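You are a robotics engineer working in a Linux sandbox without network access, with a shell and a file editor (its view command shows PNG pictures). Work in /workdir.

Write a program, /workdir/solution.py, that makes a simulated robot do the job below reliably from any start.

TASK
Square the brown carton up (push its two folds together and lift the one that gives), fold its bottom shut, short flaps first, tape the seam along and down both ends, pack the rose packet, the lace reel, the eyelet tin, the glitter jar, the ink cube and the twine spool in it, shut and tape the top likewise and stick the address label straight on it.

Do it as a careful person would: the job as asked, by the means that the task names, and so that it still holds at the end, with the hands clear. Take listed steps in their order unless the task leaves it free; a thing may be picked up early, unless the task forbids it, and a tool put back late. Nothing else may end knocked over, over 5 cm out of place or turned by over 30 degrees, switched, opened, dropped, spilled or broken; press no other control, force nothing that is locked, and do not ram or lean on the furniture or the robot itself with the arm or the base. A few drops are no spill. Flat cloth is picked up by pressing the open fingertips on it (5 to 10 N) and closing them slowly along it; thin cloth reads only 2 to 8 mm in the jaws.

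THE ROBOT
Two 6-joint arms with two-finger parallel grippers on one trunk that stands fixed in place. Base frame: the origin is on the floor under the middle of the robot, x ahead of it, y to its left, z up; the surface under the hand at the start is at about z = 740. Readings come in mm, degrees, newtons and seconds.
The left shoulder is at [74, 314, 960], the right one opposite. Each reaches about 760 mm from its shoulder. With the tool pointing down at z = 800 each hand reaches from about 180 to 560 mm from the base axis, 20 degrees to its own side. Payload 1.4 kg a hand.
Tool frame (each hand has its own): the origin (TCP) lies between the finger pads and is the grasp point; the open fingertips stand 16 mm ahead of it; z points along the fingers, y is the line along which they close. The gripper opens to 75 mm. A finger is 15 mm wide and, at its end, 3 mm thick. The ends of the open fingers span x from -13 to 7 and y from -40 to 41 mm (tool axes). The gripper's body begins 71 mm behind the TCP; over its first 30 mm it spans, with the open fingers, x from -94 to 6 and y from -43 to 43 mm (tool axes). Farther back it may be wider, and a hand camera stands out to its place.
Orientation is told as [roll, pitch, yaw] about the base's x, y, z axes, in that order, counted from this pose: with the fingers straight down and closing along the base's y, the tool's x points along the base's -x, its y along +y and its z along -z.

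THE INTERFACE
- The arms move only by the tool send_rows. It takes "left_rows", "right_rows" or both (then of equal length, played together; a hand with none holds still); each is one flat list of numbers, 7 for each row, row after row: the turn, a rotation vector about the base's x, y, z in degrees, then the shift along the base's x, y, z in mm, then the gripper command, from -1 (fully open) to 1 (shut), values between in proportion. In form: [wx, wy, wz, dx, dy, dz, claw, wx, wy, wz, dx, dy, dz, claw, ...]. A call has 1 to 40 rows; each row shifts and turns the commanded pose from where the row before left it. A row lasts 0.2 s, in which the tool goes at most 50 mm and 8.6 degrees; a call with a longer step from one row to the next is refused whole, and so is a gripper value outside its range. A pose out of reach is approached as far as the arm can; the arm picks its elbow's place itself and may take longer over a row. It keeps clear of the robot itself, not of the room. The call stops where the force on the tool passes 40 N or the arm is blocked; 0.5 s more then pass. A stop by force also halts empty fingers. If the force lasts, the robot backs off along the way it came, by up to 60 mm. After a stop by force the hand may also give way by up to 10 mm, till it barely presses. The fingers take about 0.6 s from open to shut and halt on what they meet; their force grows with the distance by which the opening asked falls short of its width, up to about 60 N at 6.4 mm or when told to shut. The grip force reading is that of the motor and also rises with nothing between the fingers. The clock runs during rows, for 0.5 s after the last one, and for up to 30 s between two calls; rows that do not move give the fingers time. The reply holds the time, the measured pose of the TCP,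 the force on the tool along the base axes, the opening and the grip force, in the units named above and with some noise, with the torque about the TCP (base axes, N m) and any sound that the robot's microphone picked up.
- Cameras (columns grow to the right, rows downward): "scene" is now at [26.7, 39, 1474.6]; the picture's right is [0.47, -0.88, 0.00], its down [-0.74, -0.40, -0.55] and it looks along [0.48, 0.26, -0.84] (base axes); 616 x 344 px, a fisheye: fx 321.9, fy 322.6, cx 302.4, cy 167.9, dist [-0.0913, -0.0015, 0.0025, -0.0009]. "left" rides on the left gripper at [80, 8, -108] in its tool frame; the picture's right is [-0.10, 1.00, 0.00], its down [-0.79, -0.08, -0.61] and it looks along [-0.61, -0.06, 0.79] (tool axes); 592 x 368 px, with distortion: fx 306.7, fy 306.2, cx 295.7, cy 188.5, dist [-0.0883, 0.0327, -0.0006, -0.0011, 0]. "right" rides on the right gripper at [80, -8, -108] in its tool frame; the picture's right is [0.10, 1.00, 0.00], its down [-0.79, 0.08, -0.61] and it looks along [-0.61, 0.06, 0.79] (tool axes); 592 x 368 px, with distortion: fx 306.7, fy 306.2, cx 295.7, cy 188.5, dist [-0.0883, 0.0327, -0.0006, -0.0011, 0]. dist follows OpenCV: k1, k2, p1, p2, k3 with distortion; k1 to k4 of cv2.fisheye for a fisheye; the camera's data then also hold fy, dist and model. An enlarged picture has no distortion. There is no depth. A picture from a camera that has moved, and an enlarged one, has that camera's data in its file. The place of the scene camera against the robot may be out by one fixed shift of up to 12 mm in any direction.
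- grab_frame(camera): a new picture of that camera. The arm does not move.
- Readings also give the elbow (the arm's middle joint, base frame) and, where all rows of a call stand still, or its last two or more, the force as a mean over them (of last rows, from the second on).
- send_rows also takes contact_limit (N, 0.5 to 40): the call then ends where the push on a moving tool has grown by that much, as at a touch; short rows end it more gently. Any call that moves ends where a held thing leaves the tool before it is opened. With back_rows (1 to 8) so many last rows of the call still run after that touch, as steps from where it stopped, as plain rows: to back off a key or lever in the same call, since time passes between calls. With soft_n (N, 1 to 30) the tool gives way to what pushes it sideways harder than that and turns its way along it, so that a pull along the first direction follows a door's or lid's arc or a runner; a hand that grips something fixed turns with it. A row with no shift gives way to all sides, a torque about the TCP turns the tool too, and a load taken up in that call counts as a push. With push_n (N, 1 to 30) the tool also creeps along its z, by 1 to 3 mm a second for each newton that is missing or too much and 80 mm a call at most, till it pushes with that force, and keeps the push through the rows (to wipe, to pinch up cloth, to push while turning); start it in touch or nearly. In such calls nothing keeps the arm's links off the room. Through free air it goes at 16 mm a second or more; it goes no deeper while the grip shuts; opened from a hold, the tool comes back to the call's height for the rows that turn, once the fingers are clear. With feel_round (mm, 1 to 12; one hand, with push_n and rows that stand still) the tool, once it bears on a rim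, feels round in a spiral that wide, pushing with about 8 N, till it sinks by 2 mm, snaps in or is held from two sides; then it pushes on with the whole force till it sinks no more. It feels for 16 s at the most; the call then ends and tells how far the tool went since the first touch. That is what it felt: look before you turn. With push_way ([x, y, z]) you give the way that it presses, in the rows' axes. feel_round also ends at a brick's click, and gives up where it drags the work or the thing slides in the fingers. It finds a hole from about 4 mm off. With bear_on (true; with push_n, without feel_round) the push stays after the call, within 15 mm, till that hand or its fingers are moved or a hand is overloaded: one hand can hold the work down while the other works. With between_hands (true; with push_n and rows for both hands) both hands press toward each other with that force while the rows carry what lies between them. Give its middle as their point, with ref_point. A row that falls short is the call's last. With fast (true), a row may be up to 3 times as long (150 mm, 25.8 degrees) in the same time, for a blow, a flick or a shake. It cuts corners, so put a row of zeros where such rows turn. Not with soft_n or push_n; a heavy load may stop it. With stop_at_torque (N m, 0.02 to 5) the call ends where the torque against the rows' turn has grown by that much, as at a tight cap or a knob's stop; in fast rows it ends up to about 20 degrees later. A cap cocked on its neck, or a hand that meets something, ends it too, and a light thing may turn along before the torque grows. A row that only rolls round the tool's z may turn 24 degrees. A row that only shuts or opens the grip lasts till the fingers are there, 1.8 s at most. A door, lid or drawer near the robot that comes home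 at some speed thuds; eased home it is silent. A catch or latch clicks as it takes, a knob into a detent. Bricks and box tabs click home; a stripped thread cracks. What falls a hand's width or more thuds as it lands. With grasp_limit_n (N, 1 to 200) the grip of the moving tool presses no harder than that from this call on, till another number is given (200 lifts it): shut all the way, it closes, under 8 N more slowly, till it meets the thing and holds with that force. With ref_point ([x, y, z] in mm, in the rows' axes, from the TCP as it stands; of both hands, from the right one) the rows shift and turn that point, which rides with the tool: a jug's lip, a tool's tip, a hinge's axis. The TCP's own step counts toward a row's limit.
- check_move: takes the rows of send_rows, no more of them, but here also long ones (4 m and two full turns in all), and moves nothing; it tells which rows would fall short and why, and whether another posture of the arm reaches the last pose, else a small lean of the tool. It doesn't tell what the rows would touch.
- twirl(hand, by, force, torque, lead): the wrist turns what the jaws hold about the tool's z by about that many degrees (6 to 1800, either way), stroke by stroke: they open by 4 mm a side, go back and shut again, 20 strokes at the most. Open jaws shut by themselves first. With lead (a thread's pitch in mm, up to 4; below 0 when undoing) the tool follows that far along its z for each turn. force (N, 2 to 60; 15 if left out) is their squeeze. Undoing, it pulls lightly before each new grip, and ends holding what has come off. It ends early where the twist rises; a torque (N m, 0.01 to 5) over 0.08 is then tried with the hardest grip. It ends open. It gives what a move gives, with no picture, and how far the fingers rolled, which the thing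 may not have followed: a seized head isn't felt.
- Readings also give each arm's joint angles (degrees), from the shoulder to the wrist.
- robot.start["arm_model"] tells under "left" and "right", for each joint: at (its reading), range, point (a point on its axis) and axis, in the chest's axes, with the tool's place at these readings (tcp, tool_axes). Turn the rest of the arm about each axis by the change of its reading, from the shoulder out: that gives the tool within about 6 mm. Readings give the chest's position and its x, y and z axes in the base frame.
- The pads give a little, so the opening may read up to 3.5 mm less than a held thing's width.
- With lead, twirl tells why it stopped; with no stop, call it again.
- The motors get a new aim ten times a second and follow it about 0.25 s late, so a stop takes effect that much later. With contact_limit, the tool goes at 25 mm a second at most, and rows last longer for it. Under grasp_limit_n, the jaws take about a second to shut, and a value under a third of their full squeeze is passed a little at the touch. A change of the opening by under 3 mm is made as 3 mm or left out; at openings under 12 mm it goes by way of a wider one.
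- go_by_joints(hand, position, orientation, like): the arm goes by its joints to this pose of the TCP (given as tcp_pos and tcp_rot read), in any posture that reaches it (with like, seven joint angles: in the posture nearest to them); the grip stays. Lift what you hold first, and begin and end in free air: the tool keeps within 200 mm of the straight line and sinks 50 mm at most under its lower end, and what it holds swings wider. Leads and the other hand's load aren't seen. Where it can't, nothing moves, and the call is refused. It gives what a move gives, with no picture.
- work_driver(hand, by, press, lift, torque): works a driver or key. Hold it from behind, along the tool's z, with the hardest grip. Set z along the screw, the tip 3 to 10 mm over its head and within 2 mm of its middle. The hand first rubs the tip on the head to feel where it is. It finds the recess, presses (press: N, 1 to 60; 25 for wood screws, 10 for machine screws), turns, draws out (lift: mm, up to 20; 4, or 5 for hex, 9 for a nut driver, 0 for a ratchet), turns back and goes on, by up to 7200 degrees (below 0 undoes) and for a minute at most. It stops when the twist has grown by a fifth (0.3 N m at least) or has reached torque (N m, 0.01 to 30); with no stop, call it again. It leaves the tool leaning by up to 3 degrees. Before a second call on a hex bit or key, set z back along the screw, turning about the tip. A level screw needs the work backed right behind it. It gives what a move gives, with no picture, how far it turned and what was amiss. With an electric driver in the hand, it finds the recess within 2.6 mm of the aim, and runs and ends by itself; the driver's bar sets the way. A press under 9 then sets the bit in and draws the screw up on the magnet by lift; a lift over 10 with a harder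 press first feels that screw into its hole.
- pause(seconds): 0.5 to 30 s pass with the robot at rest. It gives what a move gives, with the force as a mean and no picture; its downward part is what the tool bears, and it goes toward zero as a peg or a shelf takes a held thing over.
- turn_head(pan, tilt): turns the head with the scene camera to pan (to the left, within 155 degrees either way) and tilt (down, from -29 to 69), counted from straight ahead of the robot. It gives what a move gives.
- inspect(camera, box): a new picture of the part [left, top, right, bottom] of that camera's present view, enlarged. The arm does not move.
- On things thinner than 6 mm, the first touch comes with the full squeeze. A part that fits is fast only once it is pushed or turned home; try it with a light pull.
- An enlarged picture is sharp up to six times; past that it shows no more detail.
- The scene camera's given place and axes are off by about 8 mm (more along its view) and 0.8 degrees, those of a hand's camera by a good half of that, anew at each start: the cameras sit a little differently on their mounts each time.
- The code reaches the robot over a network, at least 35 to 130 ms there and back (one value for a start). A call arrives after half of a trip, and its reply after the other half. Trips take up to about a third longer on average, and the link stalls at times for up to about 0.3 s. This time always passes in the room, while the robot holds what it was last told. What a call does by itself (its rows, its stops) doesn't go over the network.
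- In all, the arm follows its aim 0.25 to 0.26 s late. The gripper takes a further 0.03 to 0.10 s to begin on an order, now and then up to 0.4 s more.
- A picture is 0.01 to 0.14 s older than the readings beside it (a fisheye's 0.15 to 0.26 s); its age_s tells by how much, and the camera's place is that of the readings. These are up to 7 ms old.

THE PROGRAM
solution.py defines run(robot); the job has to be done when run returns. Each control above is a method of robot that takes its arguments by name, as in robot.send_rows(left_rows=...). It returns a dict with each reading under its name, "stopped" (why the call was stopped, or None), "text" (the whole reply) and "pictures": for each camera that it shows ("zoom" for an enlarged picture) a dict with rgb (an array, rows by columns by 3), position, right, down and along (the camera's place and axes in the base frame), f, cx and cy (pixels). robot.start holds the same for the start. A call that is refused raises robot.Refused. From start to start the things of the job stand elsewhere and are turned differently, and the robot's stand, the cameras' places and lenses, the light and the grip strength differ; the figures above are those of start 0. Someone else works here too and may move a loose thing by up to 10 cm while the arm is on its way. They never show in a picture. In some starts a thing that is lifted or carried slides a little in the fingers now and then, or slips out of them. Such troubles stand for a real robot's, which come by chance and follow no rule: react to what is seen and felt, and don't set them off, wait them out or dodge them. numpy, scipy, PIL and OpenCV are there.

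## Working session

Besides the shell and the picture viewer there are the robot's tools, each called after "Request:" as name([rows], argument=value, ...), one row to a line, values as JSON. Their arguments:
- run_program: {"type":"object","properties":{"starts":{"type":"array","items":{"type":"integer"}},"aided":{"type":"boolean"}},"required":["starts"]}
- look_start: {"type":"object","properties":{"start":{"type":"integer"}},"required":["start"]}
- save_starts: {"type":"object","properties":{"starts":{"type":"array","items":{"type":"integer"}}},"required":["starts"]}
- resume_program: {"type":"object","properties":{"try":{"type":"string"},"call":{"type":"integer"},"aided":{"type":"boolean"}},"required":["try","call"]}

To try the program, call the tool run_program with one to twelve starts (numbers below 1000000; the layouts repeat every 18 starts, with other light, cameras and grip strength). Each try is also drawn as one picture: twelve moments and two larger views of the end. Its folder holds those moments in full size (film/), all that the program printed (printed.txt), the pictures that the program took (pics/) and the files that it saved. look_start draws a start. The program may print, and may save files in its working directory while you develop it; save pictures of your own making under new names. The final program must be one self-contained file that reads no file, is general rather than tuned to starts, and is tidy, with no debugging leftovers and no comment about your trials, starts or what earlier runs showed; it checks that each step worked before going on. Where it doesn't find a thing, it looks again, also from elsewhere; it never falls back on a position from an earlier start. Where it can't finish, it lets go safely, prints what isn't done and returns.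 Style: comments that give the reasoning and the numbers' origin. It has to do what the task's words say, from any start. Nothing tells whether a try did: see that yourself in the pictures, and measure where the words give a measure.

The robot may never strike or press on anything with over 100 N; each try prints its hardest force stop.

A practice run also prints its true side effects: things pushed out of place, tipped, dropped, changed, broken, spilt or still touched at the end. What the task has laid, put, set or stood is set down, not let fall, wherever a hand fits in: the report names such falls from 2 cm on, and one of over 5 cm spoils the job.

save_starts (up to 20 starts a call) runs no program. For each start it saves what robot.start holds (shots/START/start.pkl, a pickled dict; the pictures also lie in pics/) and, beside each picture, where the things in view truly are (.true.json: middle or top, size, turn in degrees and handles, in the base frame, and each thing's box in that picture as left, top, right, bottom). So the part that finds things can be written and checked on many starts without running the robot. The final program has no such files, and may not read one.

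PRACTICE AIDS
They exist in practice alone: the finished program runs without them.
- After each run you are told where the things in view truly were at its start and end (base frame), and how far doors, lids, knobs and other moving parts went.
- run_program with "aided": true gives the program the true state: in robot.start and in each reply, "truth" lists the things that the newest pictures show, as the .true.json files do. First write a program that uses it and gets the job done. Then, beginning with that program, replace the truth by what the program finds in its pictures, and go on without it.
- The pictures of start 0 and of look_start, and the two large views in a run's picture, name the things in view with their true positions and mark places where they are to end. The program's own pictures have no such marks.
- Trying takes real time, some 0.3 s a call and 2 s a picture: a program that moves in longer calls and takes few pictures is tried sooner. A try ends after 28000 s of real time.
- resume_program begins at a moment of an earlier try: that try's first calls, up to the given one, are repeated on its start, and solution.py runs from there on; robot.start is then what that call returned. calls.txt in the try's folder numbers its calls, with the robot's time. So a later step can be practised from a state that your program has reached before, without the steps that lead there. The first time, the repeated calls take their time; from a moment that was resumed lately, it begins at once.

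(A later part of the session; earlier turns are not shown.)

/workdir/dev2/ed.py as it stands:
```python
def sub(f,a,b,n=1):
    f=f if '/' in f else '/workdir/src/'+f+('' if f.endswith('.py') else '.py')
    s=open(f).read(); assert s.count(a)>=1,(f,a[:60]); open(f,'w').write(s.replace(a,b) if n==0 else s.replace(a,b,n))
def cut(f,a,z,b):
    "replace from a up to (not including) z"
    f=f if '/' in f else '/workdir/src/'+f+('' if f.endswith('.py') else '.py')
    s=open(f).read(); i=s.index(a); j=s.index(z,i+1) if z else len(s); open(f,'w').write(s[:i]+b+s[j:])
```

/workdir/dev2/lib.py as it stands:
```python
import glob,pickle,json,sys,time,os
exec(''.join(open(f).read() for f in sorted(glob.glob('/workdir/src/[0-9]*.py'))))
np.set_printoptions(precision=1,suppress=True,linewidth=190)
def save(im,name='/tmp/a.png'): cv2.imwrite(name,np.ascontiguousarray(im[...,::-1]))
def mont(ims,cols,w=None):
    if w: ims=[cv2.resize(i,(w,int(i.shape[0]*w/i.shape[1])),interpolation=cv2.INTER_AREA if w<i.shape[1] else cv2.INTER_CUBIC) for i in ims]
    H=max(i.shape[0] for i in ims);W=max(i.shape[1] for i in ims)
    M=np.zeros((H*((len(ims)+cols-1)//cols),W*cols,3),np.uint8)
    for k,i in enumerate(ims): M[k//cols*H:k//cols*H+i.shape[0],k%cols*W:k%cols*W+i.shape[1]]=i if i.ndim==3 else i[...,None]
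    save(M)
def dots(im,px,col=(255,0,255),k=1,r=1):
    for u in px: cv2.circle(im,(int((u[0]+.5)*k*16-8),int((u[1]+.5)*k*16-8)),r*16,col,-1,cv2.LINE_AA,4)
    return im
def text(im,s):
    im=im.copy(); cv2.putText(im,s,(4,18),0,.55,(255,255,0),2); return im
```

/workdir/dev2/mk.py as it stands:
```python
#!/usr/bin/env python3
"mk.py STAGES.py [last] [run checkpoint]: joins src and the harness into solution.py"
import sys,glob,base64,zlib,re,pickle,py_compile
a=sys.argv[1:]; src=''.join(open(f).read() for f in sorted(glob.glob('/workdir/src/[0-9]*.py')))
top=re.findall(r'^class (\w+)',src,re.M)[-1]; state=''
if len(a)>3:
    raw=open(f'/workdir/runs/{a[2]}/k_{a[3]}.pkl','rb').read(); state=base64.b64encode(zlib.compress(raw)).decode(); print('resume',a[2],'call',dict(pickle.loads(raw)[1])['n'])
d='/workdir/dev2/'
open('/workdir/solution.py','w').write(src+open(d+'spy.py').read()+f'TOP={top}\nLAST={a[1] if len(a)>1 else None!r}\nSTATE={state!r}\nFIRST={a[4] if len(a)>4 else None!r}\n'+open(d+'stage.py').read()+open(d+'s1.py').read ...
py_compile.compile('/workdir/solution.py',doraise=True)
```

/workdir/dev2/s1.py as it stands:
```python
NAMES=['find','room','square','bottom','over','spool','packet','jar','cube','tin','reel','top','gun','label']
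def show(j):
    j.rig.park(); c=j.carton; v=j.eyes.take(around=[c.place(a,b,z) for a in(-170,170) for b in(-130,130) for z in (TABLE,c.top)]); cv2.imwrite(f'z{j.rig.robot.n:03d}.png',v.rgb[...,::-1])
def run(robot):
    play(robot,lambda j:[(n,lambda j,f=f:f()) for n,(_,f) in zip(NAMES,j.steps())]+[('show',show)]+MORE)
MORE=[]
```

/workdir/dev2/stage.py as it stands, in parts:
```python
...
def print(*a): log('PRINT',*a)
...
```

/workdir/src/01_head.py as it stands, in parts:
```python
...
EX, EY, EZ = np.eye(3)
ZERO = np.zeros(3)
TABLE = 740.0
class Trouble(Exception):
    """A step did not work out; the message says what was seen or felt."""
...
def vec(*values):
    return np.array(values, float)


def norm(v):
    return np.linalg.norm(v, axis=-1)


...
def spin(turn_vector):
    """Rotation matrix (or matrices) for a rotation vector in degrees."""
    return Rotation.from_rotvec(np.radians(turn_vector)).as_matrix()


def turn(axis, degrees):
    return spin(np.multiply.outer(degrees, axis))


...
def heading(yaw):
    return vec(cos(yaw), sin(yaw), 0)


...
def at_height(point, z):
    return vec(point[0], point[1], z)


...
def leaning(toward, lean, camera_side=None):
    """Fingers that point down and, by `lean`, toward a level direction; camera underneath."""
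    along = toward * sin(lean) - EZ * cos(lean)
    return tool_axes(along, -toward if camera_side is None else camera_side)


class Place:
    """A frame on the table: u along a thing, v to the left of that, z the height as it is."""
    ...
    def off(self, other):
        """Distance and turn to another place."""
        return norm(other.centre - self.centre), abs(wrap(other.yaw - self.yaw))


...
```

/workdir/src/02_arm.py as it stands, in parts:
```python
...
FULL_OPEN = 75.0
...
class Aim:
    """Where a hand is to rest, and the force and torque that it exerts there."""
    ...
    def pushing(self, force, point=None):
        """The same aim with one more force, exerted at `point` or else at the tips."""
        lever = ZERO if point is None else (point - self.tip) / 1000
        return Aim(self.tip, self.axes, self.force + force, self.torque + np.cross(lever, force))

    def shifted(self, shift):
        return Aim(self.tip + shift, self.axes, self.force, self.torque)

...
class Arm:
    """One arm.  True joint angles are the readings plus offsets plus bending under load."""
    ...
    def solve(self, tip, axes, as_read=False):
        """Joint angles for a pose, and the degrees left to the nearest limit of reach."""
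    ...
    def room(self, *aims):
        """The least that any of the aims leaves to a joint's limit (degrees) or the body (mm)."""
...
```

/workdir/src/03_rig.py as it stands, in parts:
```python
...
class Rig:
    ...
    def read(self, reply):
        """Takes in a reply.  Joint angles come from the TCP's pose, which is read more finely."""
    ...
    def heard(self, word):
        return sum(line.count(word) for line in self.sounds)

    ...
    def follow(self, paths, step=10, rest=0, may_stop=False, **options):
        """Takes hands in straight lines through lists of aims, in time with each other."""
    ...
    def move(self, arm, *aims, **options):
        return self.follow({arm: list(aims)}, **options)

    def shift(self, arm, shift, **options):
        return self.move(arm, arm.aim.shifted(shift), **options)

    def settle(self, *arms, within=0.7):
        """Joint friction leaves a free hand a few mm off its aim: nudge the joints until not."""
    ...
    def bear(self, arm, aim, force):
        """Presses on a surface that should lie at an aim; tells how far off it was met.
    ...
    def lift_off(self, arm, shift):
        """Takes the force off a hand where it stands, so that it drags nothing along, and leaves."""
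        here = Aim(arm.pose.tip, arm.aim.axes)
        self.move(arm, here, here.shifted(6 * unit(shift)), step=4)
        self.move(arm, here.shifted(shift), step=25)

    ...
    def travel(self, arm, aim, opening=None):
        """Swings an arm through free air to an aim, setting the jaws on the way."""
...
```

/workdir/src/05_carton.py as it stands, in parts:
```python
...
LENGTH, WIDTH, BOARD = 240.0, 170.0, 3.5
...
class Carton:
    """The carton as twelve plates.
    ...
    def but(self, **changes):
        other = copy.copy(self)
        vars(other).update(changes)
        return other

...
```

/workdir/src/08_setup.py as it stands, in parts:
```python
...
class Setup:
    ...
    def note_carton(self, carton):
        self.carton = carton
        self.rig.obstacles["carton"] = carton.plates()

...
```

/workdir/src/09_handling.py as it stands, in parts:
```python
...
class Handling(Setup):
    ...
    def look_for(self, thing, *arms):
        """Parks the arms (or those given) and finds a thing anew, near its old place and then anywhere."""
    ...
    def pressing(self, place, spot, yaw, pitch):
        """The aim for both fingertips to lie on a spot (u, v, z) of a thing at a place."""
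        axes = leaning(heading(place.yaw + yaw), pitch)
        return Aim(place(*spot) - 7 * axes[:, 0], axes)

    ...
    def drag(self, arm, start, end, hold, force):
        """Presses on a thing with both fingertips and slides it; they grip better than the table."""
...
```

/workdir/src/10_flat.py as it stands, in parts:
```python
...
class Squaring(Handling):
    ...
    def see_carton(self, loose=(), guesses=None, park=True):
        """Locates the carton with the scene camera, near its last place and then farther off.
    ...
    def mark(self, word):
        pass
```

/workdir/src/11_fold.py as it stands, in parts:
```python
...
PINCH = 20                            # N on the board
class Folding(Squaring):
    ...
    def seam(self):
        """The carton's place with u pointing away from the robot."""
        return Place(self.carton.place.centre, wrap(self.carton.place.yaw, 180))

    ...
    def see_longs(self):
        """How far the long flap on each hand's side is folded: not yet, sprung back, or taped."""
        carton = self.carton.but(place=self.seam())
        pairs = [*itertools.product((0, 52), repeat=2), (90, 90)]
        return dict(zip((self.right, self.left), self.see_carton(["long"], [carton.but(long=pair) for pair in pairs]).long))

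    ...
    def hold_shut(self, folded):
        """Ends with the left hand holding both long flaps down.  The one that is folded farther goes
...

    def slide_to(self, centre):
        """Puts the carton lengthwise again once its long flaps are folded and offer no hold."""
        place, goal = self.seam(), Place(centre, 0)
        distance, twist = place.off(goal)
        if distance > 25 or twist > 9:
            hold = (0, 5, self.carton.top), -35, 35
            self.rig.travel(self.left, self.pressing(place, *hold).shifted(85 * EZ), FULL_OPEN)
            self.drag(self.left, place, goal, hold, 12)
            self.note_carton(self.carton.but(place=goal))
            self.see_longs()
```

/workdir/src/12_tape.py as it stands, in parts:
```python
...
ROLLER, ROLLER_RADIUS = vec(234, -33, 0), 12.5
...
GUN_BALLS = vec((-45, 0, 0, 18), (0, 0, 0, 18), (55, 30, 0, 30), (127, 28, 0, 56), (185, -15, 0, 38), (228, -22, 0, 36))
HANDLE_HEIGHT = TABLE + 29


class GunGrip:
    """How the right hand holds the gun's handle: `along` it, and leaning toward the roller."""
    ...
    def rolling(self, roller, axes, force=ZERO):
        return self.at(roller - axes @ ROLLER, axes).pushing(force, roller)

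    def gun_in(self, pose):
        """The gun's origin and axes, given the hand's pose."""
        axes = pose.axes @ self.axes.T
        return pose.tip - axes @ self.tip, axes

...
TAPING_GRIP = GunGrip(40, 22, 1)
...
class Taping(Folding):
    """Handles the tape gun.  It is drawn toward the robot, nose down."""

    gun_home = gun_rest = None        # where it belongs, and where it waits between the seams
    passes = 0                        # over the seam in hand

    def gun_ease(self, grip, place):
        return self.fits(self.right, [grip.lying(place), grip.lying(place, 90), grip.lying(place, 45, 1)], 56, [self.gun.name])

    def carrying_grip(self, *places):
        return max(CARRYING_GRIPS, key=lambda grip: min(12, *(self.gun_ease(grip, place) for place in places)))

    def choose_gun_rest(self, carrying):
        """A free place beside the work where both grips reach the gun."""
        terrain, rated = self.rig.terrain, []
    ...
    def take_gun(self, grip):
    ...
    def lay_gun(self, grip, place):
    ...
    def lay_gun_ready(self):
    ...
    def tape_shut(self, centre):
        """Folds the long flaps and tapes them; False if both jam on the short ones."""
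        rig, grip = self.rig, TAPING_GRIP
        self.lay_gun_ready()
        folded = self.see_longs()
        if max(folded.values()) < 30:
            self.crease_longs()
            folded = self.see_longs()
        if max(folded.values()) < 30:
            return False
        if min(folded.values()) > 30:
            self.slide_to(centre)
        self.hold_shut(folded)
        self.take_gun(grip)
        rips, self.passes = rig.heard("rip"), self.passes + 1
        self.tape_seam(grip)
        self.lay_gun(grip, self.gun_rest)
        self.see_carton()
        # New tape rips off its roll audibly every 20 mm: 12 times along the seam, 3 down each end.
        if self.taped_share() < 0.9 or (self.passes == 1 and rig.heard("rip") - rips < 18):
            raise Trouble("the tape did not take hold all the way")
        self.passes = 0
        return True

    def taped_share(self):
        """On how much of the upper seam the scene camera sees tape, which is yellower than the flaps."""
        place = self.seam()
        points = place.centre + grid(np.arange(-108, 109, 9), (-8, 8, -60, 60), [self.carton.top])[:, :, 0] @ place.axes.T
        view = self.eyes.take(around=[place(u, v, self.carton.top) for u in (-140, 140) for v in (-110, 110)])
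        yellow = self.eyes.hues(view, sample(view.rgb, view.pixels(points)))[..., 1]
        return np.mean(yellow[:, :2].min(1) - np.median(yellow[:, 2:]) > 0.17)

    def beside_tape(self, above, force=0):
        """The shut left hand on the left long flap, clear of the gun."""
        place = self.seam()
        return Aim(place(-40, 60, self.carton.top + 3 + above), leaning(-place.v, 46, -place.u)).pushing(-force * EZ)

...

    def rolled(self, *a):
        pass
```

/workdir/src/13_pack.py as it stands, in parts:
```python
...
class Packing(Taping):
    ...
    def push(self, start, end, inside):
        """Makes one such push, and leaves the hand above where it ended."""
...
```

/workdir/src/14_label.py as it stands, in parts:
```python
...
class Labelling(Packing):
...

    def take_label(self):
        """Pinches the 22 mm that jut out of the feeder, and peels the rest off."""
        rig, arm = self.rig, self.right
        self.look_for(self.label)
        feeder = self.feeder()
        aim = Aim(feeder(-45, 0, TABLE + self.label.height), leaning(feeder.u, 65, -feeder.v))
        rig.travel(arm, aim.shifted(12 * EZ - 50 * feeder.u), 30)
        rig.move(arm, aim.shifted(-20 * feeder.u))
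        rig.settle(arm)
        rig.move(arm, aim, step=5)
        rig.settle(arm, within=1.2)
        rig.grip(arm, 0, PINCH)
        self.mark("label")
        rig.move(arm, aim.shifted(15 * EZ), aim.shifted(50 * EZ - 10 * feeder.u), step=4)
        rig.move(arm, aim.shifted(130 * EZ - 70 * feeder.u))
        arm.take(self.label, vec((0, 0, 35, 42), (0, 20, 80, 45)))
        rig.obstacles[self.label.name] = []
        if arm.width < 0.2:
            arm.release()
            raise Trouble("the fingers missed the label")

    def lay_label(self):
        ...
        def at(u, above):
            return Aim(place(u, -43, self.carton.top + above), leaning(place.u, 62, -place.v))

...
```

```bash
cd /workdir; cat dev2/off.py | head -30; cat > /tmp/t.py <<'E'
import glob
exec(''.join(open(f).read() for f in sorted(glob.glob('/workdir/src/[0-9]*.py'))))
np.set_printoptions(precision=0,suppress=True,linewidth=200)
arm=Arm('right',-1)
L={0:(640,-180,-90),1:(711,-242,-111),3:(724,-234,-86),4:(626,-309,-55),5:(630,-285,-85),6:(590,-330,-90),7:(575,-297,-73),8:(657,-388,-104),9:(603,-312,-77),10:(695,-306,-117),11:(748,-164,-88),12:(739,-254,-90),13:(653,-276,-93),14:(740,-380,-90),17:(570,-327,-98)}
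for n,(x,y,yaw) in L.items():
    f=Place(vec(x,y,0),yaw+90); out=[]
    for lean,skew,side in ((65,0,-1),(58,0,-1),(50,0,-1),(65,0,1),(65,-15,-1),(65,15,-1)):
        aim=Aim(f(-45,0,815),leaning(heading(f.yaw+skew),lean,side*heading(f.yaw+skew+90)))
        aims=[aim.shifted(12*EZ-50*f.u),aim,aim.shifted(50*EZ-10*f.u),aim.shifted(130*EZ-70*f.u)]
        out.append(vec(*[arm.room(a) for a in aims]))
    print(n,f.yaw,*out)
f=Place(vec(626,-309,0),35); a=Aim(f(-95,0,827),leaning(f.u,65,-f.v)); print(arm.solve(a.tip,a.axes))
grip=TAPING_GRIP
top=Carton(Place(ZERO,0)).top
print('tape')
for x,y,yaw in ((395,-45,0),(395,20,0),(409,20,0),(409,20,5),(409,20,-5),(381,-45,0),(381,20,0),(381,-45,5),(381,-45,-5)):
    p=Place(vec(x,y,0),yaw); r=[]
    for u,z,s,F in ((135,36,70,0),(160,10,73,0),(152,-54,75,0),(136,-54,75,-12),(136,-14,75,-12),(139,18,73,0),(106,20,72,0),(-140,14,40,0),(-146,-22,40,0),(-136,-54,42,12),(-136,-54,60,5),(-150,-50,62,0),(-165,-20,62,0),(-165,40,62,0)):
        r.append(arm.room(grip.rolling(p(u,0,top+z),p.axes@turn(EY,s)@turn(EX,90),F*p.u)))
    print(x,y,yaw,vec(*r))
E
python3 /tmp/t.py; for s in 23 19 58; do grep -- "->" runs/095_start$s/out.txt | awk '{printf "%s,%s%s ", $2,$3, (index($0,"rip")?"*":"") (index($0,"snap")?"S":"")} /-165.0  40/{print ""}'; grep "tape share" runs/095_start$s/out.txt; done
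```

```text
exec(open('/workdir/dev2/lib.py').read())
_src=open('/workdir/dev2/spy.py').read().replace("_out = open('out.txt', 'w')","_out=sys.stdout"); exec(_src)
def load(path,n=0):
    class R: start=pickle.load(open(f'/workdir/shots/{n%18}/start.pkl','rb'))
    rig=Rig(R); eyes=(Eyes if 'Eyes' in globals() else Cameras)(rig)
    D=thaw(pickle.load(open(path,'rb')),{'left':rig.left,'right':rig.right,'@rig':rig,'@eyes':eyes,'@spy':R})
    return rig,eyes,D
def ring(place):
    o,n=flat_outline(); return place.centre+((o+n*25)*[1,1,0]+TABLE*EZ)@place.axes.T
NAMES=['rose packet','lace reel','eyelet tin','glitter jar','ink cube','twine spool']
def truth_map(t,place):
    "maps true xy/yaw into my frame, given the carton in both"
    d=place.yaw-t['yaw']; return lambda o,key='centre': Place(place.centre+turn(EZ,d)@(at_height(np.ravel(o[key]),0)-at_height(t['centre'],0)),o.get('yaw',0)+d)
def loadjob(path,n=0,cls=None):
    class R: start=pickle.load(open(f'/workdir/shots/{n%18}/start.pkl','rb'))
    job=(cls or globals().get('Job') or Setup)(R); D=restore(job,pickle.load(open(path,'rb'))); return job,D
0 0.0 [37. 39. 39. 41.] [43. 41. 41. 44.] [45. 43. 43. 46.] [22. 23. 23. 22.] [47. 49. 49. 45.] [30. 29. 30. 31.]
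1 -21.0 [48. 48. 49. 46.] [51. 42. 44. 50.] [50. 32. 33. 42.] [10. 13. 12.  9.] [34. 24. 27. 33.] [40. 38. 38. 41.]
3 4.0 [32. 31. 31. 32.] [33. 32. 32. 33.] [33. 33. 33. 34.] [29. 29. 29. 30.] [41. 40. 41. 41.] [23. 23. 23. 23.]
4 35.0 [-4.  2.  1. -6.] [ -8.  -3.  -4. -11.] [-12.  -6.  -7. -14.] [34. 39. 38. 33.] [12. 15. 15. 11.] [-29. -20. -21. -34.]
5 5.0 [25. 29. 29. 29.] [29. 29. 29. 29.] [29. 29. 29. 29.] [28. 33. 33. 35.] [31. 37. 38. 38.] [18. 19. 19. 18.]
6 0.0 [19. 24. 29. 24.] [26. 29. 29. 30.] [30. 29. 30. 30.] [21. 26. 34. 26.] [26. 31. 38. 29.] [19. 19. 19. 18.]
7 17.0 [17. 19. 19. 16.] [15. 17. 17. 14.] [14. 16. 15. 12.] [31. 34. 39. 34.] [16. 22. 29. 21.] [3. 6. 6. 1.]
8 -14.0 [34. 34. 35. 36.] [37. 36. 36. 37.] [38. 37. 37. 39.] [27. 27. 27. 27.] [44. 44. 44. 46.] [26. 25. 25. 26.]
9 13.0 [20. 21. 21. 19.] [18. 20. 19. 17.] [17. 18. 18. 16.] [33. 36. 42. 37.] [22. 27. 31. 28.] [7. 9. 9. 6.]
10 -27.0 [46. 49. 49. 45.] [50. 50. 52. 49.] [55. 40. 41. 49.] [10. 12. 12.  9.] [33. 32. 35. 32.] [41. 38. 39. 42.]
11 2.0 [37. 36. 36. 37.] [39. 37. 38. 39.] [40. 30. 32. 41.] [24. 25. 24. 24.] [47. 31. 36. 47.] [28. 27. 27. 28.]
12 0.0 [33. 33. 33. 33.] [34. 34. 34. 35.] [35. 35. 35. 36.] [28. 28. 28. 28.] [43. 42. 42. 43.] [24. 24. 24. 24.]
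13 -3.0 [32. 34. 34. 36.] [37. 36. 36. 37.] [38. 37. 37. 39.] [27. 27. 27. 27.] [43. 44. 44. 46.] [26. 25. 25. 26.]
14 0.0 [26. 26. 26. 26.] [25. 26. 26. 25.] [25. 25. 25. 25.] [35. 34. 34. 35.] [35. 35. 35. 35.] [16. 17. 17. 16.]
17 -8.0 [19. 24. 31. 23.] [25. 36. 35. 30.] [30. 38. 38. 38.] [14. 20. 27. 19.] [30. 35. 39. 32.] [14. 20. 25. 19.]
(array([ -20.,   36.,  130.,  -36.,   42., -122.]), np.float64(-3.5479733206297794))
tape
395 -45 0 [15.  6. 23. 18. 18. 12. 26. 32. 23. 17. 32. 34. 39. 45.]
395 20 0 [12.  3. 20. 22. 15.  9. 23. 25. 19. 22. 37. 38. 45. 57.]
409 20 0 [ 7. -2. 14. 21.  9.  3. 18. 36. 28. 22. 37. 39. 45. 58.]
409 20 5 [ -1. -11.   5.  12.   1.  -5.  10.  33.  25.  20.  36.  38.  44.  55.]
409 20 -5 [14.  6. 23. 25. 17. 11. 24. 33. 27. 27. 39. 41. 47. 62.]
381 -45 0 [20. 12. 26. 18. 18. 17. 28. 32. 24. 17. 31. 33. 38. 44.]
381 20 0 [17.  9. 26. 23. 20. 14. 27. 12.  6. 23. 36. 38. 44. 56.]
381 -45 5 [12.  3. 20. 16. 14.  8. 23. 25. 21. 17. 32. 33. 35. 41.]
381 -45 -5 [28. 20. 29. 21. 21. 25. 32. 27. 22. 20. 32. 34. 41. 47.]
135.0,36.0 160.0,10.0 152.0,-54.0 136.0,-54.0 136.0,-54.0* 136.0,-46.0 136.0,-36.0* 136.0,-26.0 136.0,-14.0* 136.0,-12.0 139.0,18.0 106.0,20.0 106.0,12.5* 104.0,12.5 90.0,12.5 76.0,12.5* 62.0,12.5* 48.0,12.5* 33.8,12.5 19.6,12.5* 5.5,12.5* -8.7,12.5* -22.9,12.5 -37.1,12.5* -51.3,12.5* -65.5,12.5 -79.6,12.5* -93.8,12.5* -108.0,12.5* -112.0,12.5 -140.0,14.0 -146.0,-20.8 -136.0,-19.8* -136.0,-19.8 -136.0,-26.8* -136.0,-34.8 -136.0,-43.8 -136.0,-52.8* -136.0,-51.8 -136.0,-51.8S -136.0,-51.8 -150.0,-50.0 -165.0,-20.0 -165.0,40.0 
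135.0,36.0 160.0,10.0 152.0,-54.0 136.0,-54.0 136.0,-54.0* 136.0,-46.0 136.0,-36.0* 136.0,-26.0 136.0,-14.0* 136.0,-12.0 139.0,18.0 106.0,20.0 106.0,12.5 104.0,12.5* 90.0,12.5* 76.0,12.5 62.0,12.5* 48.0,12.5* 33.8,12.5* 19.6,12.5* 5.5,12.5 -8.7,12.5* -22.9,12.5* -37.1,12.5 -51.3,12.5* -65.5,12.5* -79.6,12.5* -93.8,12.5 -108.0,12.5* -112.0,12.5 -140.0,14.0 -146.0,-20.4 -136.0,-19.4* -136.0,-19.4 -136.0,-26.4* -136.0,-34.4 -136.0,-43.4 -136.0,-52.4* -136.0,-51.4 -136.0,-51.4*S -136.0,-51.4 -150.0,-50.0 -165.0,-20.0 -165.0,40.0 
  tape share 1.00 rips 18
  tape share 1.00 rips 18
  tape share 0.00 rips 18
  tape share 1.00 rips 37
135.0,36.0 160.0,10.0 152.0,-54.0 136.0,-54.0 136.0,-54.0* 136.0,-46.0 136.0,-36.0* 136.0,-26.0 136.0,-14.0* 136.0,-12.0 139.0,18.0 106.0,20.0 106.0,12.5* 104.0,12.5 90.0,12.5 76.0,12.5* 62.0,12.5* 48.0,12.5* 33.8,12.5* 19.6,12.5 5.5,12.5* -8.7,12.5* -22.9,12.5 -37.1,12.5* -51.3,12.5* -65.5,12.5* -79.6,12.5 -93.8,12.5* -108.0,12.5* -112.0,12.5 -140.0,14.0 -146.0,-21.2 -136.0,-20.2* -136.0,-20.2 -136.0,-27.2 -136.0,-35.2* -136.0,-44.2 -136.0,-53.2* -136.0,-52.2 -136.0,-52.2S -136.0,-52.2 -150.0,-50.0 -165.0,-20.0 -165.0,40.0 
135.0,36.0 160.0,10.0 152.0,-54.0 136.0,-54.0 136.0,-54.0* 136.0,-46.0 136.0,-36.0* 136.0,-26.0 136.0,-14.0* 136.0,-12.0 139.0,18.0 106.0,20.0 106.0,12.5* 104.0,12.5 90.0,12.5* 76.0,12.5* 62.0,12.5 48.0,12.5* 33.8,12.5* 19.6,12.5* 5.5,12.5 -8.7,12.5* -22.9,12.5* -37.1,12.5* -51.3,12.5 -65.5,12.5* -79.6,12.5* -93.8,12.5 -108.0,12.5* -112.0,12.5 -140.0,14.0 -146.0,-20.2 -136.0,-19.2* -136.0,-19.2 -136.0,-26.2 -136.0,-34.2* -136.0,-43.2 -136.0,-52.2* -136.0,-51.2*S -136.0,-51.2S -136.0,-51.2 -150.0,-50.0 -165.0,-20.0 -165.0,40.0 
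  tape share 1.00 rips 18
  tape share 1.00 rips 18
  tape share 0.00 rips 18
  tape share 1.00 rips 37
135.0,36.0 160.0,10.0 152.0,-54.0 136.0,-54.0 136.0,-54.0* 136.0,-46.0 136.0,-36.0* 136.0,-26.0 136.0,-14.0* 136.0,-12.0 139.0,18.0 106.0,20.0 106.0,12.5 104.0,12.5* 90.0,12.5 76.0,12.5* 62.0,12.5* 48.0,12.5* 33.8,12.5 19.6,12.5* 5.5,12.5* -8.7,12.5* -22.9,12.5* -37.1,12.5 -51.3,12.5* -65.5,12.5* -79.6,12.5 -93.8,12.5* -108.0,12.5* -112.0,12.5 -140.0,14.0 -146.0,-19.7 -136.0,-18.7* -136.0,-18.7 -136.0,-25.7 -136.0,-33.7* -136.0,-42.7 -136.0,-51.7* -136.0,-50.7 -136.0,-50.7S -136.0,-50.7 -150.0,-50.0 -165.0,-20.0 -165.0,40.0 
135.0,36.0 160.0,10.0 152.0,-54.0 136.0,-54.0 136.0,-54.0* 136.0,-46.0 136.0,-36.0* 136.0,-26.0 136.0,-14.0* 136.0,-12.0 139.0,18.0 106.0,20.0 106.0,12.5 104.0,12.5* 90.0,12.5* 76.0,12.5* 62.0,12.5 48.0,12.5* 33.8,12.5* 19.6,12.5* 5.5,12.5 -8.7,12.5* -22.9,12.5* -37.1,12.5* -51.3,12.5 -65.5,12.5* -79.6,12.5* -93.8,12.5 -108.0,12.5* -112.0,12.5 -140.0,14.0 -146.0,-21.9 -136.0,-20.9* -136.0,-20.9 -136.0,-27.9 -136.0,-35.9* -136.0,-44.9 -136.0,-53.9* -136.0,-52.9*S -136.0,-52.9S -136.0,-52.9 -150.0,-50.0 -165.0,-20.0 -165.0,40.0 
  tape share 1.00 rips 18
  tape share 1.00 rips 18
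  tape share 0.00 rips 18
  tape share 1.00 rips 37
```

```bash
cd /workdir; cat > /tmp/t.py <<'E'
import glob
exec(''.join(open(f).read() for f in sorted(glob.glob('/workdir/src/[0-9]*.py'))))
np.set_printoptions(precision=0,suppress=True,linewidth=200)
arm=Arm('right',-1)
for side in (-1,1):
  for c in ((407,28,0),(425,17,-3),(390,40,4)):
    p=Place(vec(c[0],c[1],0),c[2]); top=Carton(p,shut_below=True).top
    print(side,c,vec(*[arm.room(Aim(p(u,-43,top+h),leaning(p.u,62,side*p.v))) for u,h in ((-15,125),(-29,45),(-42,9),(-75,14),(-110,70))]), arm.solve(p(-42,-43,top+9),leaning(p.u,62,side*p.v))[0])
grip=TAPING_GRIP
top=Carton(Place(ZERO,0)).top
print('tape')
for x,y,yaw in ((395,-45,0),(395,20,0),(409,20,0),(409,20,5),(409,20,-5),(381,-45,0),(381,20,0),(381,-45,5),(381,-45,-5)):
    p=Place(vec(x,y,0),yaw); r=[]
    for u,z,s,F in ((135,36,60,0),(160,10,62,0),(156,-25,70,0),(152,-54,75,0),(136,-54,75,-12),(136,-26,74,-12),(136,-14,72,-12),(139,18,66,0),(106,20,66,0)):
        r.append(arm.room(grip.rolling(p(u,0,top+z),p.axes@turn(EY,s)@turn(EX,90),F*p.u)))
    print(x,y,yaw,vec(*r))
E
python3 /tmp/t.py
```

```text
-1 (407, 28, 0) [36. 35. 34. 31. 28.] [ 66.  30. 124. -10. 144. -43.]
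-1 (425, 17, -3) [36. 35. 33. 31. 28.] [ 64.  31. 121.  -9. 144. -43.]
-1 (390, 40, 4) [37. 36. 35. 15. 29.] [ 69.  28. 126. -13. 143. -45.]
1 (407, 28, 0) [ -5.  -8. -10. -18. -28.] [ 59.  18. 145. -28. 139. 128.]
1 (425, 17, -3) [ -6.  -8. -11. -18. -29.] [ 57.  19. 144. -26. 140. 129.]
1 (390, 40, 4) [ -3.  -5.  -8. -15. -25.] [ 61.  18. 147. -31. 138. 126.]
tape
395 -45 0 [31. 30. 27. 23. 18. 18. 19. 29. 30.]
395 20 0 [37. 32. 23. 20. 22. 21. 23. 27. 37.]
409 20 0 [33. 27. 18. 14. 21. 15. 17. 22. 33.]
409 20 5 [26. 20. 10.  5. 12.  7.  9. 14. 26.]
409 20 -5 [38. 34. 26. 23. 25. 23. 25. 28. 39.]
381 -45 0 [32. 30. 27. 26. 18. 18. 19. 29. 31.]
381 20 0 [40. 37. 29. 26. 23. 23. 24. 32. 39.]
381 -45 5 [27. 26. 24. 20. 16. 16. 17. 25. 26.]
381 -45 -5 [37. 35. 31. 29. 21. 21. 22. 34. 36.]
```

```bash
cd /workdir/dev2; python3 - <<'E'
exec(open('ed.py').read())
cut('12_tape','''    def beside_tape(self''','''    def rolled(self''','''    def hold_down(self, v):
        """Sets the shut left hand on the carton's top, `v` to the left of the seam."""
        rig, place = self.rig, self.seam()
        aim = Aim(place(-40, v, self.carton.top + 3), leaning(-place.v, 46, -place.u))
        rig.move(self.left, aim.shifted(20 * EZ), aim.shifted(6 * EZ), step=10)
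        rig.bear(self.left, aim, -20 * EZ)
        return self.left.aim

    def roller_at(self, u, z, slope):
        """The roller's middle, `z` above the seam, and the axes of the gun with its handle raised by `slope`."""
        place = self.seam()
        return place(u, 0, self.carton.top + z), place.axes @ turn(EY, slope) @ turn(EX, 90)

    def tape_seam(self):
        """Up the far wall, along the top and down the near wall; tells how many rips were heard."""
        rig, left, right, place, grip = self.rig, self.left, self.right, self.seam(), TAPING_GRIP
        drift = np.zeros((2, 3))      # a shift and a turn that keep the roller on its track
        before = rig.heard("rip")

        def roll(u, z, slope, push=ZERO, step=4):
            roller, axes = self.roller_at(u, z, slope)
            rig.follow({right: [grip.rolling(roller + drift[0], spin(drift[1]) @ axes, push)],
                        left: [hold.pushing(-0.7 * at_height(push, 0))]}, step=step)
            origin, axes = grip.gun_in(right.pose)
            missing = roller - origin - axes @ ROLLER
            if right.width < 15:
                raise Trouble("the tape gun slipped out of the fingers")
            if norm(missing) > 25:                              # it keeps within 10 mm
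                raise Trouble("the tape gun's roller does not find the carton where it should be")
            drift[0] = np.clip(drift[0] + 0.5 * (missing - push * (missing @ push) / (push @ push + 1e-9)), -12, 12)
            drift[1] = np.clip(drift[1] + 0.5 * np.degrees(np.cross(axes[:, 2], -place.v)), -5, 5)
            self.rolled(grip, u, z, slope, (round(push @ place.u), round(push[2])), drift.ravel())
            return -missing[2]

        def press(way, due, *stops):
            """Rolls a stretch, and once more and harder if the rips that are due have not come."""
            while True:
                for stop in stops:
                    roll(*stop, self.rolling * way)
                if rig.heard("rip") - before >= due or self.rolling >= 15:
                    return
                self.rolling += 3

        def along_top(*pairs):
            for pair in pairs:
                press(-EZ, 3 + (122 - pair[-1]) // 20, *[(u, ROLLER_RADIUS, np.interp(u, (-108, 60), (40, 70))) for u in pair])

        hold = left.aim.pushing(-6 * EZ)
        roller, axes = self.roller_at(120, 40, 60)
        rig.travel(right, grip.rolling(roller - 130 * place.v, axes))
        for stop in ((135, 36, 60), (162, 10, 63), (157, -25, 71), (152, -54, 75)):
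            roll(*stop, step=15)
        roll(ON_WALL, -54, 75, -3 * place.u)
        for due, heights in enumerate(((-54,), (-46, -37, -28), (-21, -14)), 1):
            press(-place.u, due, *[(ON_WALL, z, 75) for z in heights])
        # The end walls jut out under the flaps, and a roller that cuts a corner gets caught there.
        roll(ON_WALL, -12, 74, -place.u)
        roll(ON_WALL + 3, 18, 68, step=6)
        roll(106, 20, 68, step=6)
        roll(106, ROLLER_RADIUS, 70, -4 * EZ)
        along_top((104, 90), (76, 62))
        self.mark("half")
        # The tape holds the flaps now, and the left hand makes way.
        rig.lift_off(left, 20 * EZ + 12 * place.v)
        left.jaws = 0
        rig.shift(left, 50 * place.v)
        hold = self.hold_down(60)
        along_top(*np.linspace(48, -108, 12).reshape(-1, 2))
        # Pressed on within 8 mm of the top, the roller climbs back over the edge; so the top is felt.
        level = roll(-112, ROLLER_RADIUS, 40, -EZ)
        rig.lift_off(left, 20 * EZ)
        hold = self.hold_down(12)                               # held aside, the carton would turn away
        roll(-ON_WALL - 4, 14, 40, step=6)
        roll(-ON_WALL - 10, level - 16, 40, step=6)
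        roll(-ON_WALL, level - 15, 40, 3 * place.u)
        for due, heights in enumerate(((-16,), (-24, -34), (-43, -52)), RIPS - 2):
            press(place.u, due, *[(-ON_WALL, level + z, 42) for z in heights])
        self.mark("near")
        rips = rig.heard("rip") - before
        for slope in (48, 54, 60):                              # this brings the blade down on the tape
            roll(-ON_WALL, level - 49, slope, 5 * place.u)
        for u, z in ((-150, -50), (-165, -20), (-165, 40)):
            roll(u, z, 62, step=8)
        rig.lift_off(left, 60 * EZ + 60 * place.v)
        self.mark("taped")
        return rips

''')
cut('12_tape','''        if min(folded.values()) > 30:''','''        self.passes = 0''','''        distance, twist = self.seam().off(Place(centre, 0))
        reach = self.right.room(grip.rolling(*self.roller_at(ON_WALL + 16, -54, 75)))
        if min(folded.values()) > 30 and (distance > 25 or twist > 9 or reach < 5):
            self.slide_to(Place(centre, 0))
        self.hold_shut(folded)
        self.take_gun(grip)
        self.passes += 1
        rips = self.tape_seam()
        self.lay_gun(grip, self.gun_rest)
        self.see_carton()
        if self.taped_share() < 0.9 or (self.passes == 1 and rips < RIPS):
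            self.rolling = max(self.rolling, 12)
            raise Trouble("the tape did not take hold all the way")
''')
sub('12_tape','''        rig, grip = self.rig, TAPING_GRIP
        self.lay_gun_ready()''','''        grip = TAPING_GRIP
        self.lay_gun_ready()''')
sub('12_tape','''    passes = 0                        # over the seam in hand
''','''    passes = 0                        # over the seam in hand
    rolling = 9                       # N on the roller; tape takes hold from about 6 N
''')
sub('12_tape','''HANDLE_HEIGHT = TABLE + 29
''','''HANDLE_HEIGHT = TABLE + 29
ON_WALL = LENGTH / 2 + BOARD + ROLLER_RADIUS
RIPS = 18                             # tape leaves its roll audibly every 20 mm: 12 times on top, 3 on each end
''')
cut('11_fold','''    def slide_to(self''',None,'''    def slide_to(self, goal):
        """Puts the carton lengthwise again once its long flaps are folded and offer no hold."""
        place, hold = self.seam(), ((0, 5, self.carton.top), -35, 35)
        self.rig.travel(self.left, self.pressing(place, *hold).shifted(85 * EZ), FULL_OPEN)
        self.drag(self.left, place, goal, hold, 12)
        self.note_carton(self.carton.but(place=goal))
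        self.see_longs()
''')
cut('14_label','''    def take_label(self):''','''        rig.grip(arm, 0, PINCH)''','''    skew = 0                          # of the fingers on the label, in its plane

    def at_feeder(self, skew, u=0, above=0):
        feeder = self.feeder()
        return Aim(feeder(u - 45, 0, TABLE + self.label.height + above), leaning(feeder.u, 65, -feeder.v) @ turn(EY, skew))

    def take_label(self):
        """Pinches the 22 mm that jut out of the feeder, and peels the rest off."""
        rig, arm = self.rig, self.right
        self.look_for(self.label)
        self.skew = max((0, -8, 8, -16, 16, -24, 24), key=lambda skew: min(10, arm.room(self.at_feeder(skew, -70, 130))))
        at = functools.partial(self.at_feeder, self.skew)
        rig.travel(arm, at(-50, 12), 30)
        rig.move(arm, at(-20))
        rig.settle(arm)
        rig.move(arm, at(), step=5)
        rig.settle(arm, within=1.2)
''')
sub('14_label','''        rig.move(arm, aim.shifted(15 * EZ), aim.shifted(50 * EZ - 10 * feeder.u), step=4)
        rig.move(arm, aim.shifted(130 * EZ - 70 * feeder.u))''','''        rig.move(arm, at(0, 15), at(-10, 50), step=4)
        rig.move(arm, at(-70, 130))''')
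sub('14_label','leaning(place.u, 62, -place.v))','leaning(place.u, 62, -place.v) @ turn(EY, self.skew))')
E
cat > /tmp/t.py <<'E'
import glob
exec(''.join(open(f).read() for f in sorted(glob.glob('/workdir/src/[0-9]*.py'))))
np.set_printoptions(precision=0,suppress=True,linewidth=200)
arm=Arm('right',-1)
for x,y,yaw in ((626,-309,35),(615,-300,39),(575,-297,17),(695,-306,-27),(570,-327,-8)):
  f=Place(vec(x,y,0),yaw)
  print(x,y,yaw,*[(k,vec(*[arm.room(Aim(f(u-45,0,815+h),leaning(f.u,65,-f.v)@turn(EY,k))) for u,h in ((-50,12),(0,0),(-70,130))])) for k in (0,-8,8,-16,16,-24,24)])
p=Place(vec(407,28,0),0); top=Carton(p,shut_below=True).top
for k in (-24,-16,16,24): print(k,vec(*[arm.room(Aim(p(u,-43,top+h),leaning(p.u,62,-p.v)@turn(EY,k))) for u,h in ((-15,125),(-29,45),(-42,9),(-75,14),(-110,70))]))
E
python3 /tmp/t.py; ./mk.py s1.py; sed -n '/def tape_shut/,/def taped_share/p' ../src/12_tape.py
```

```text
626 -309 35 (0, array([-4.,  2., -6.])) (-8, array([-13.,  -5., -17.])) (8, array([3., 7., 1.])) (-16, array([-27., -16., -32.])) (16, array([ 7., 10.,  6.])) (-24, array([-46., -32., -52.])) (24, array([10., 13.,  9.]))
615 -300 39 (0, array([ -9.,  -2., -12.])) (-8, array([-21., -11., -25.])) (8, array([-1.,  4., -4.])) (-16, array([-37., -24., -43.])) (16, array([4., 8., 2.])) (-24, array([-57., -42., -60.])) (24, array([ 8., 11.,  7.]))
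575 -297 17 (0, array([17., 19., 16.])) (-8, array([13., 16., 12.])) (8, array([14., 20., 20.])) (-16, array([ 8., 12.,  6.])) (16, array([12., 19., 20.])) (-24, array([-0.,  6., -3.])) (24, array([12., 19., 21.]))
695 -306 -27 (0, array([46., 49., 45.])) (-8, array([49., 46., 50.])) (8, array([38., 41., 37.])) (-16, array([43., 44., 47.])) (16, array([31., 29., 29.])) (-24, array([37., 41., 45.])) (24, array([24., 12., 23.]))
570 -327 -8 (0, array([19., 24., 23.])) (-8, array([16., 21., 21.])) (8, array([25., 28., 27.])) (-16, array([14., 20., 19.])) (16, array([31., 34., 32.])) (-24, array([14., 20., 19.])) (24, array([37., 41., 36.]))
-24 [40. 31. 28. 23. 27.]
-16 [47. 37. 34. 25. 35.]
16 [26. 25. 25. 24. 25.]
24 [21. 23. 23. 24. 10.]
    def tape_shut(self, centre):
        """Folds the long flaps and tapes them; False if both jam on the short ones."""
        grip = TAPING_GRIP
        self.lay_gun_ready()
        folded = self.see_longs()
        if max(folded.values()) < 30:
            self.crease_longs()
            folded = self.see_longs()
        if max(folded.values()) < 30:
            return False
        distance, twist = self.seam().off(Place(centre, 0))
        reach = self.right.room(grip.rolling(*self.roller_at(ON_WALL + 16, -54, 75)))
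        if min(folded.values()) > 30 and (distance > 25 or twist > 9 or reach < 5):
            self.slide_to(Place(centre, 0))
        self.hold_shut(folded)
        self.take_gun(grip)
        self.passes += 1
        rips = self.tape_seam()
        self.lay_gun(grip, self.gun_rest)
        self.see_carton()
        if self.taped_share() < 0.9 or (self.passes == 1 and rips < RIPS):
            self.rolling = max(self.rolling, 12)
            raise Trouble("the tape did not take hold all the way")
        self.passes = 0
        return True

    def taped_share(self):
```

```bash
cd /workdir/dev2; sed -i 's/key=lambda skew: min(10, arm.room/key=lambda skew: min(5, arm.room/' ../src/14_label.py; ./mk.py s1.py
cat > sm <<'E'
#!/bin/bash
# sm RUN: one-glance summary of all starts of a run
for d in /workdir/runs/$1_start*; do echo "## $(basename $d) $(grep '^==' $d/out.txt | tail -1) $(tail -1 $d/out.txt) $(grep -o 'rips [0-9]*' $d/out.txt | uniq | tr '\n' ' ')"; grep -A1 "PRINT\|!" $d/out.txt | grep "PRINT\| line\|!" | cut -c1-${2:-170}; done
E
chmod +x sm
```

```text
(no output)
```

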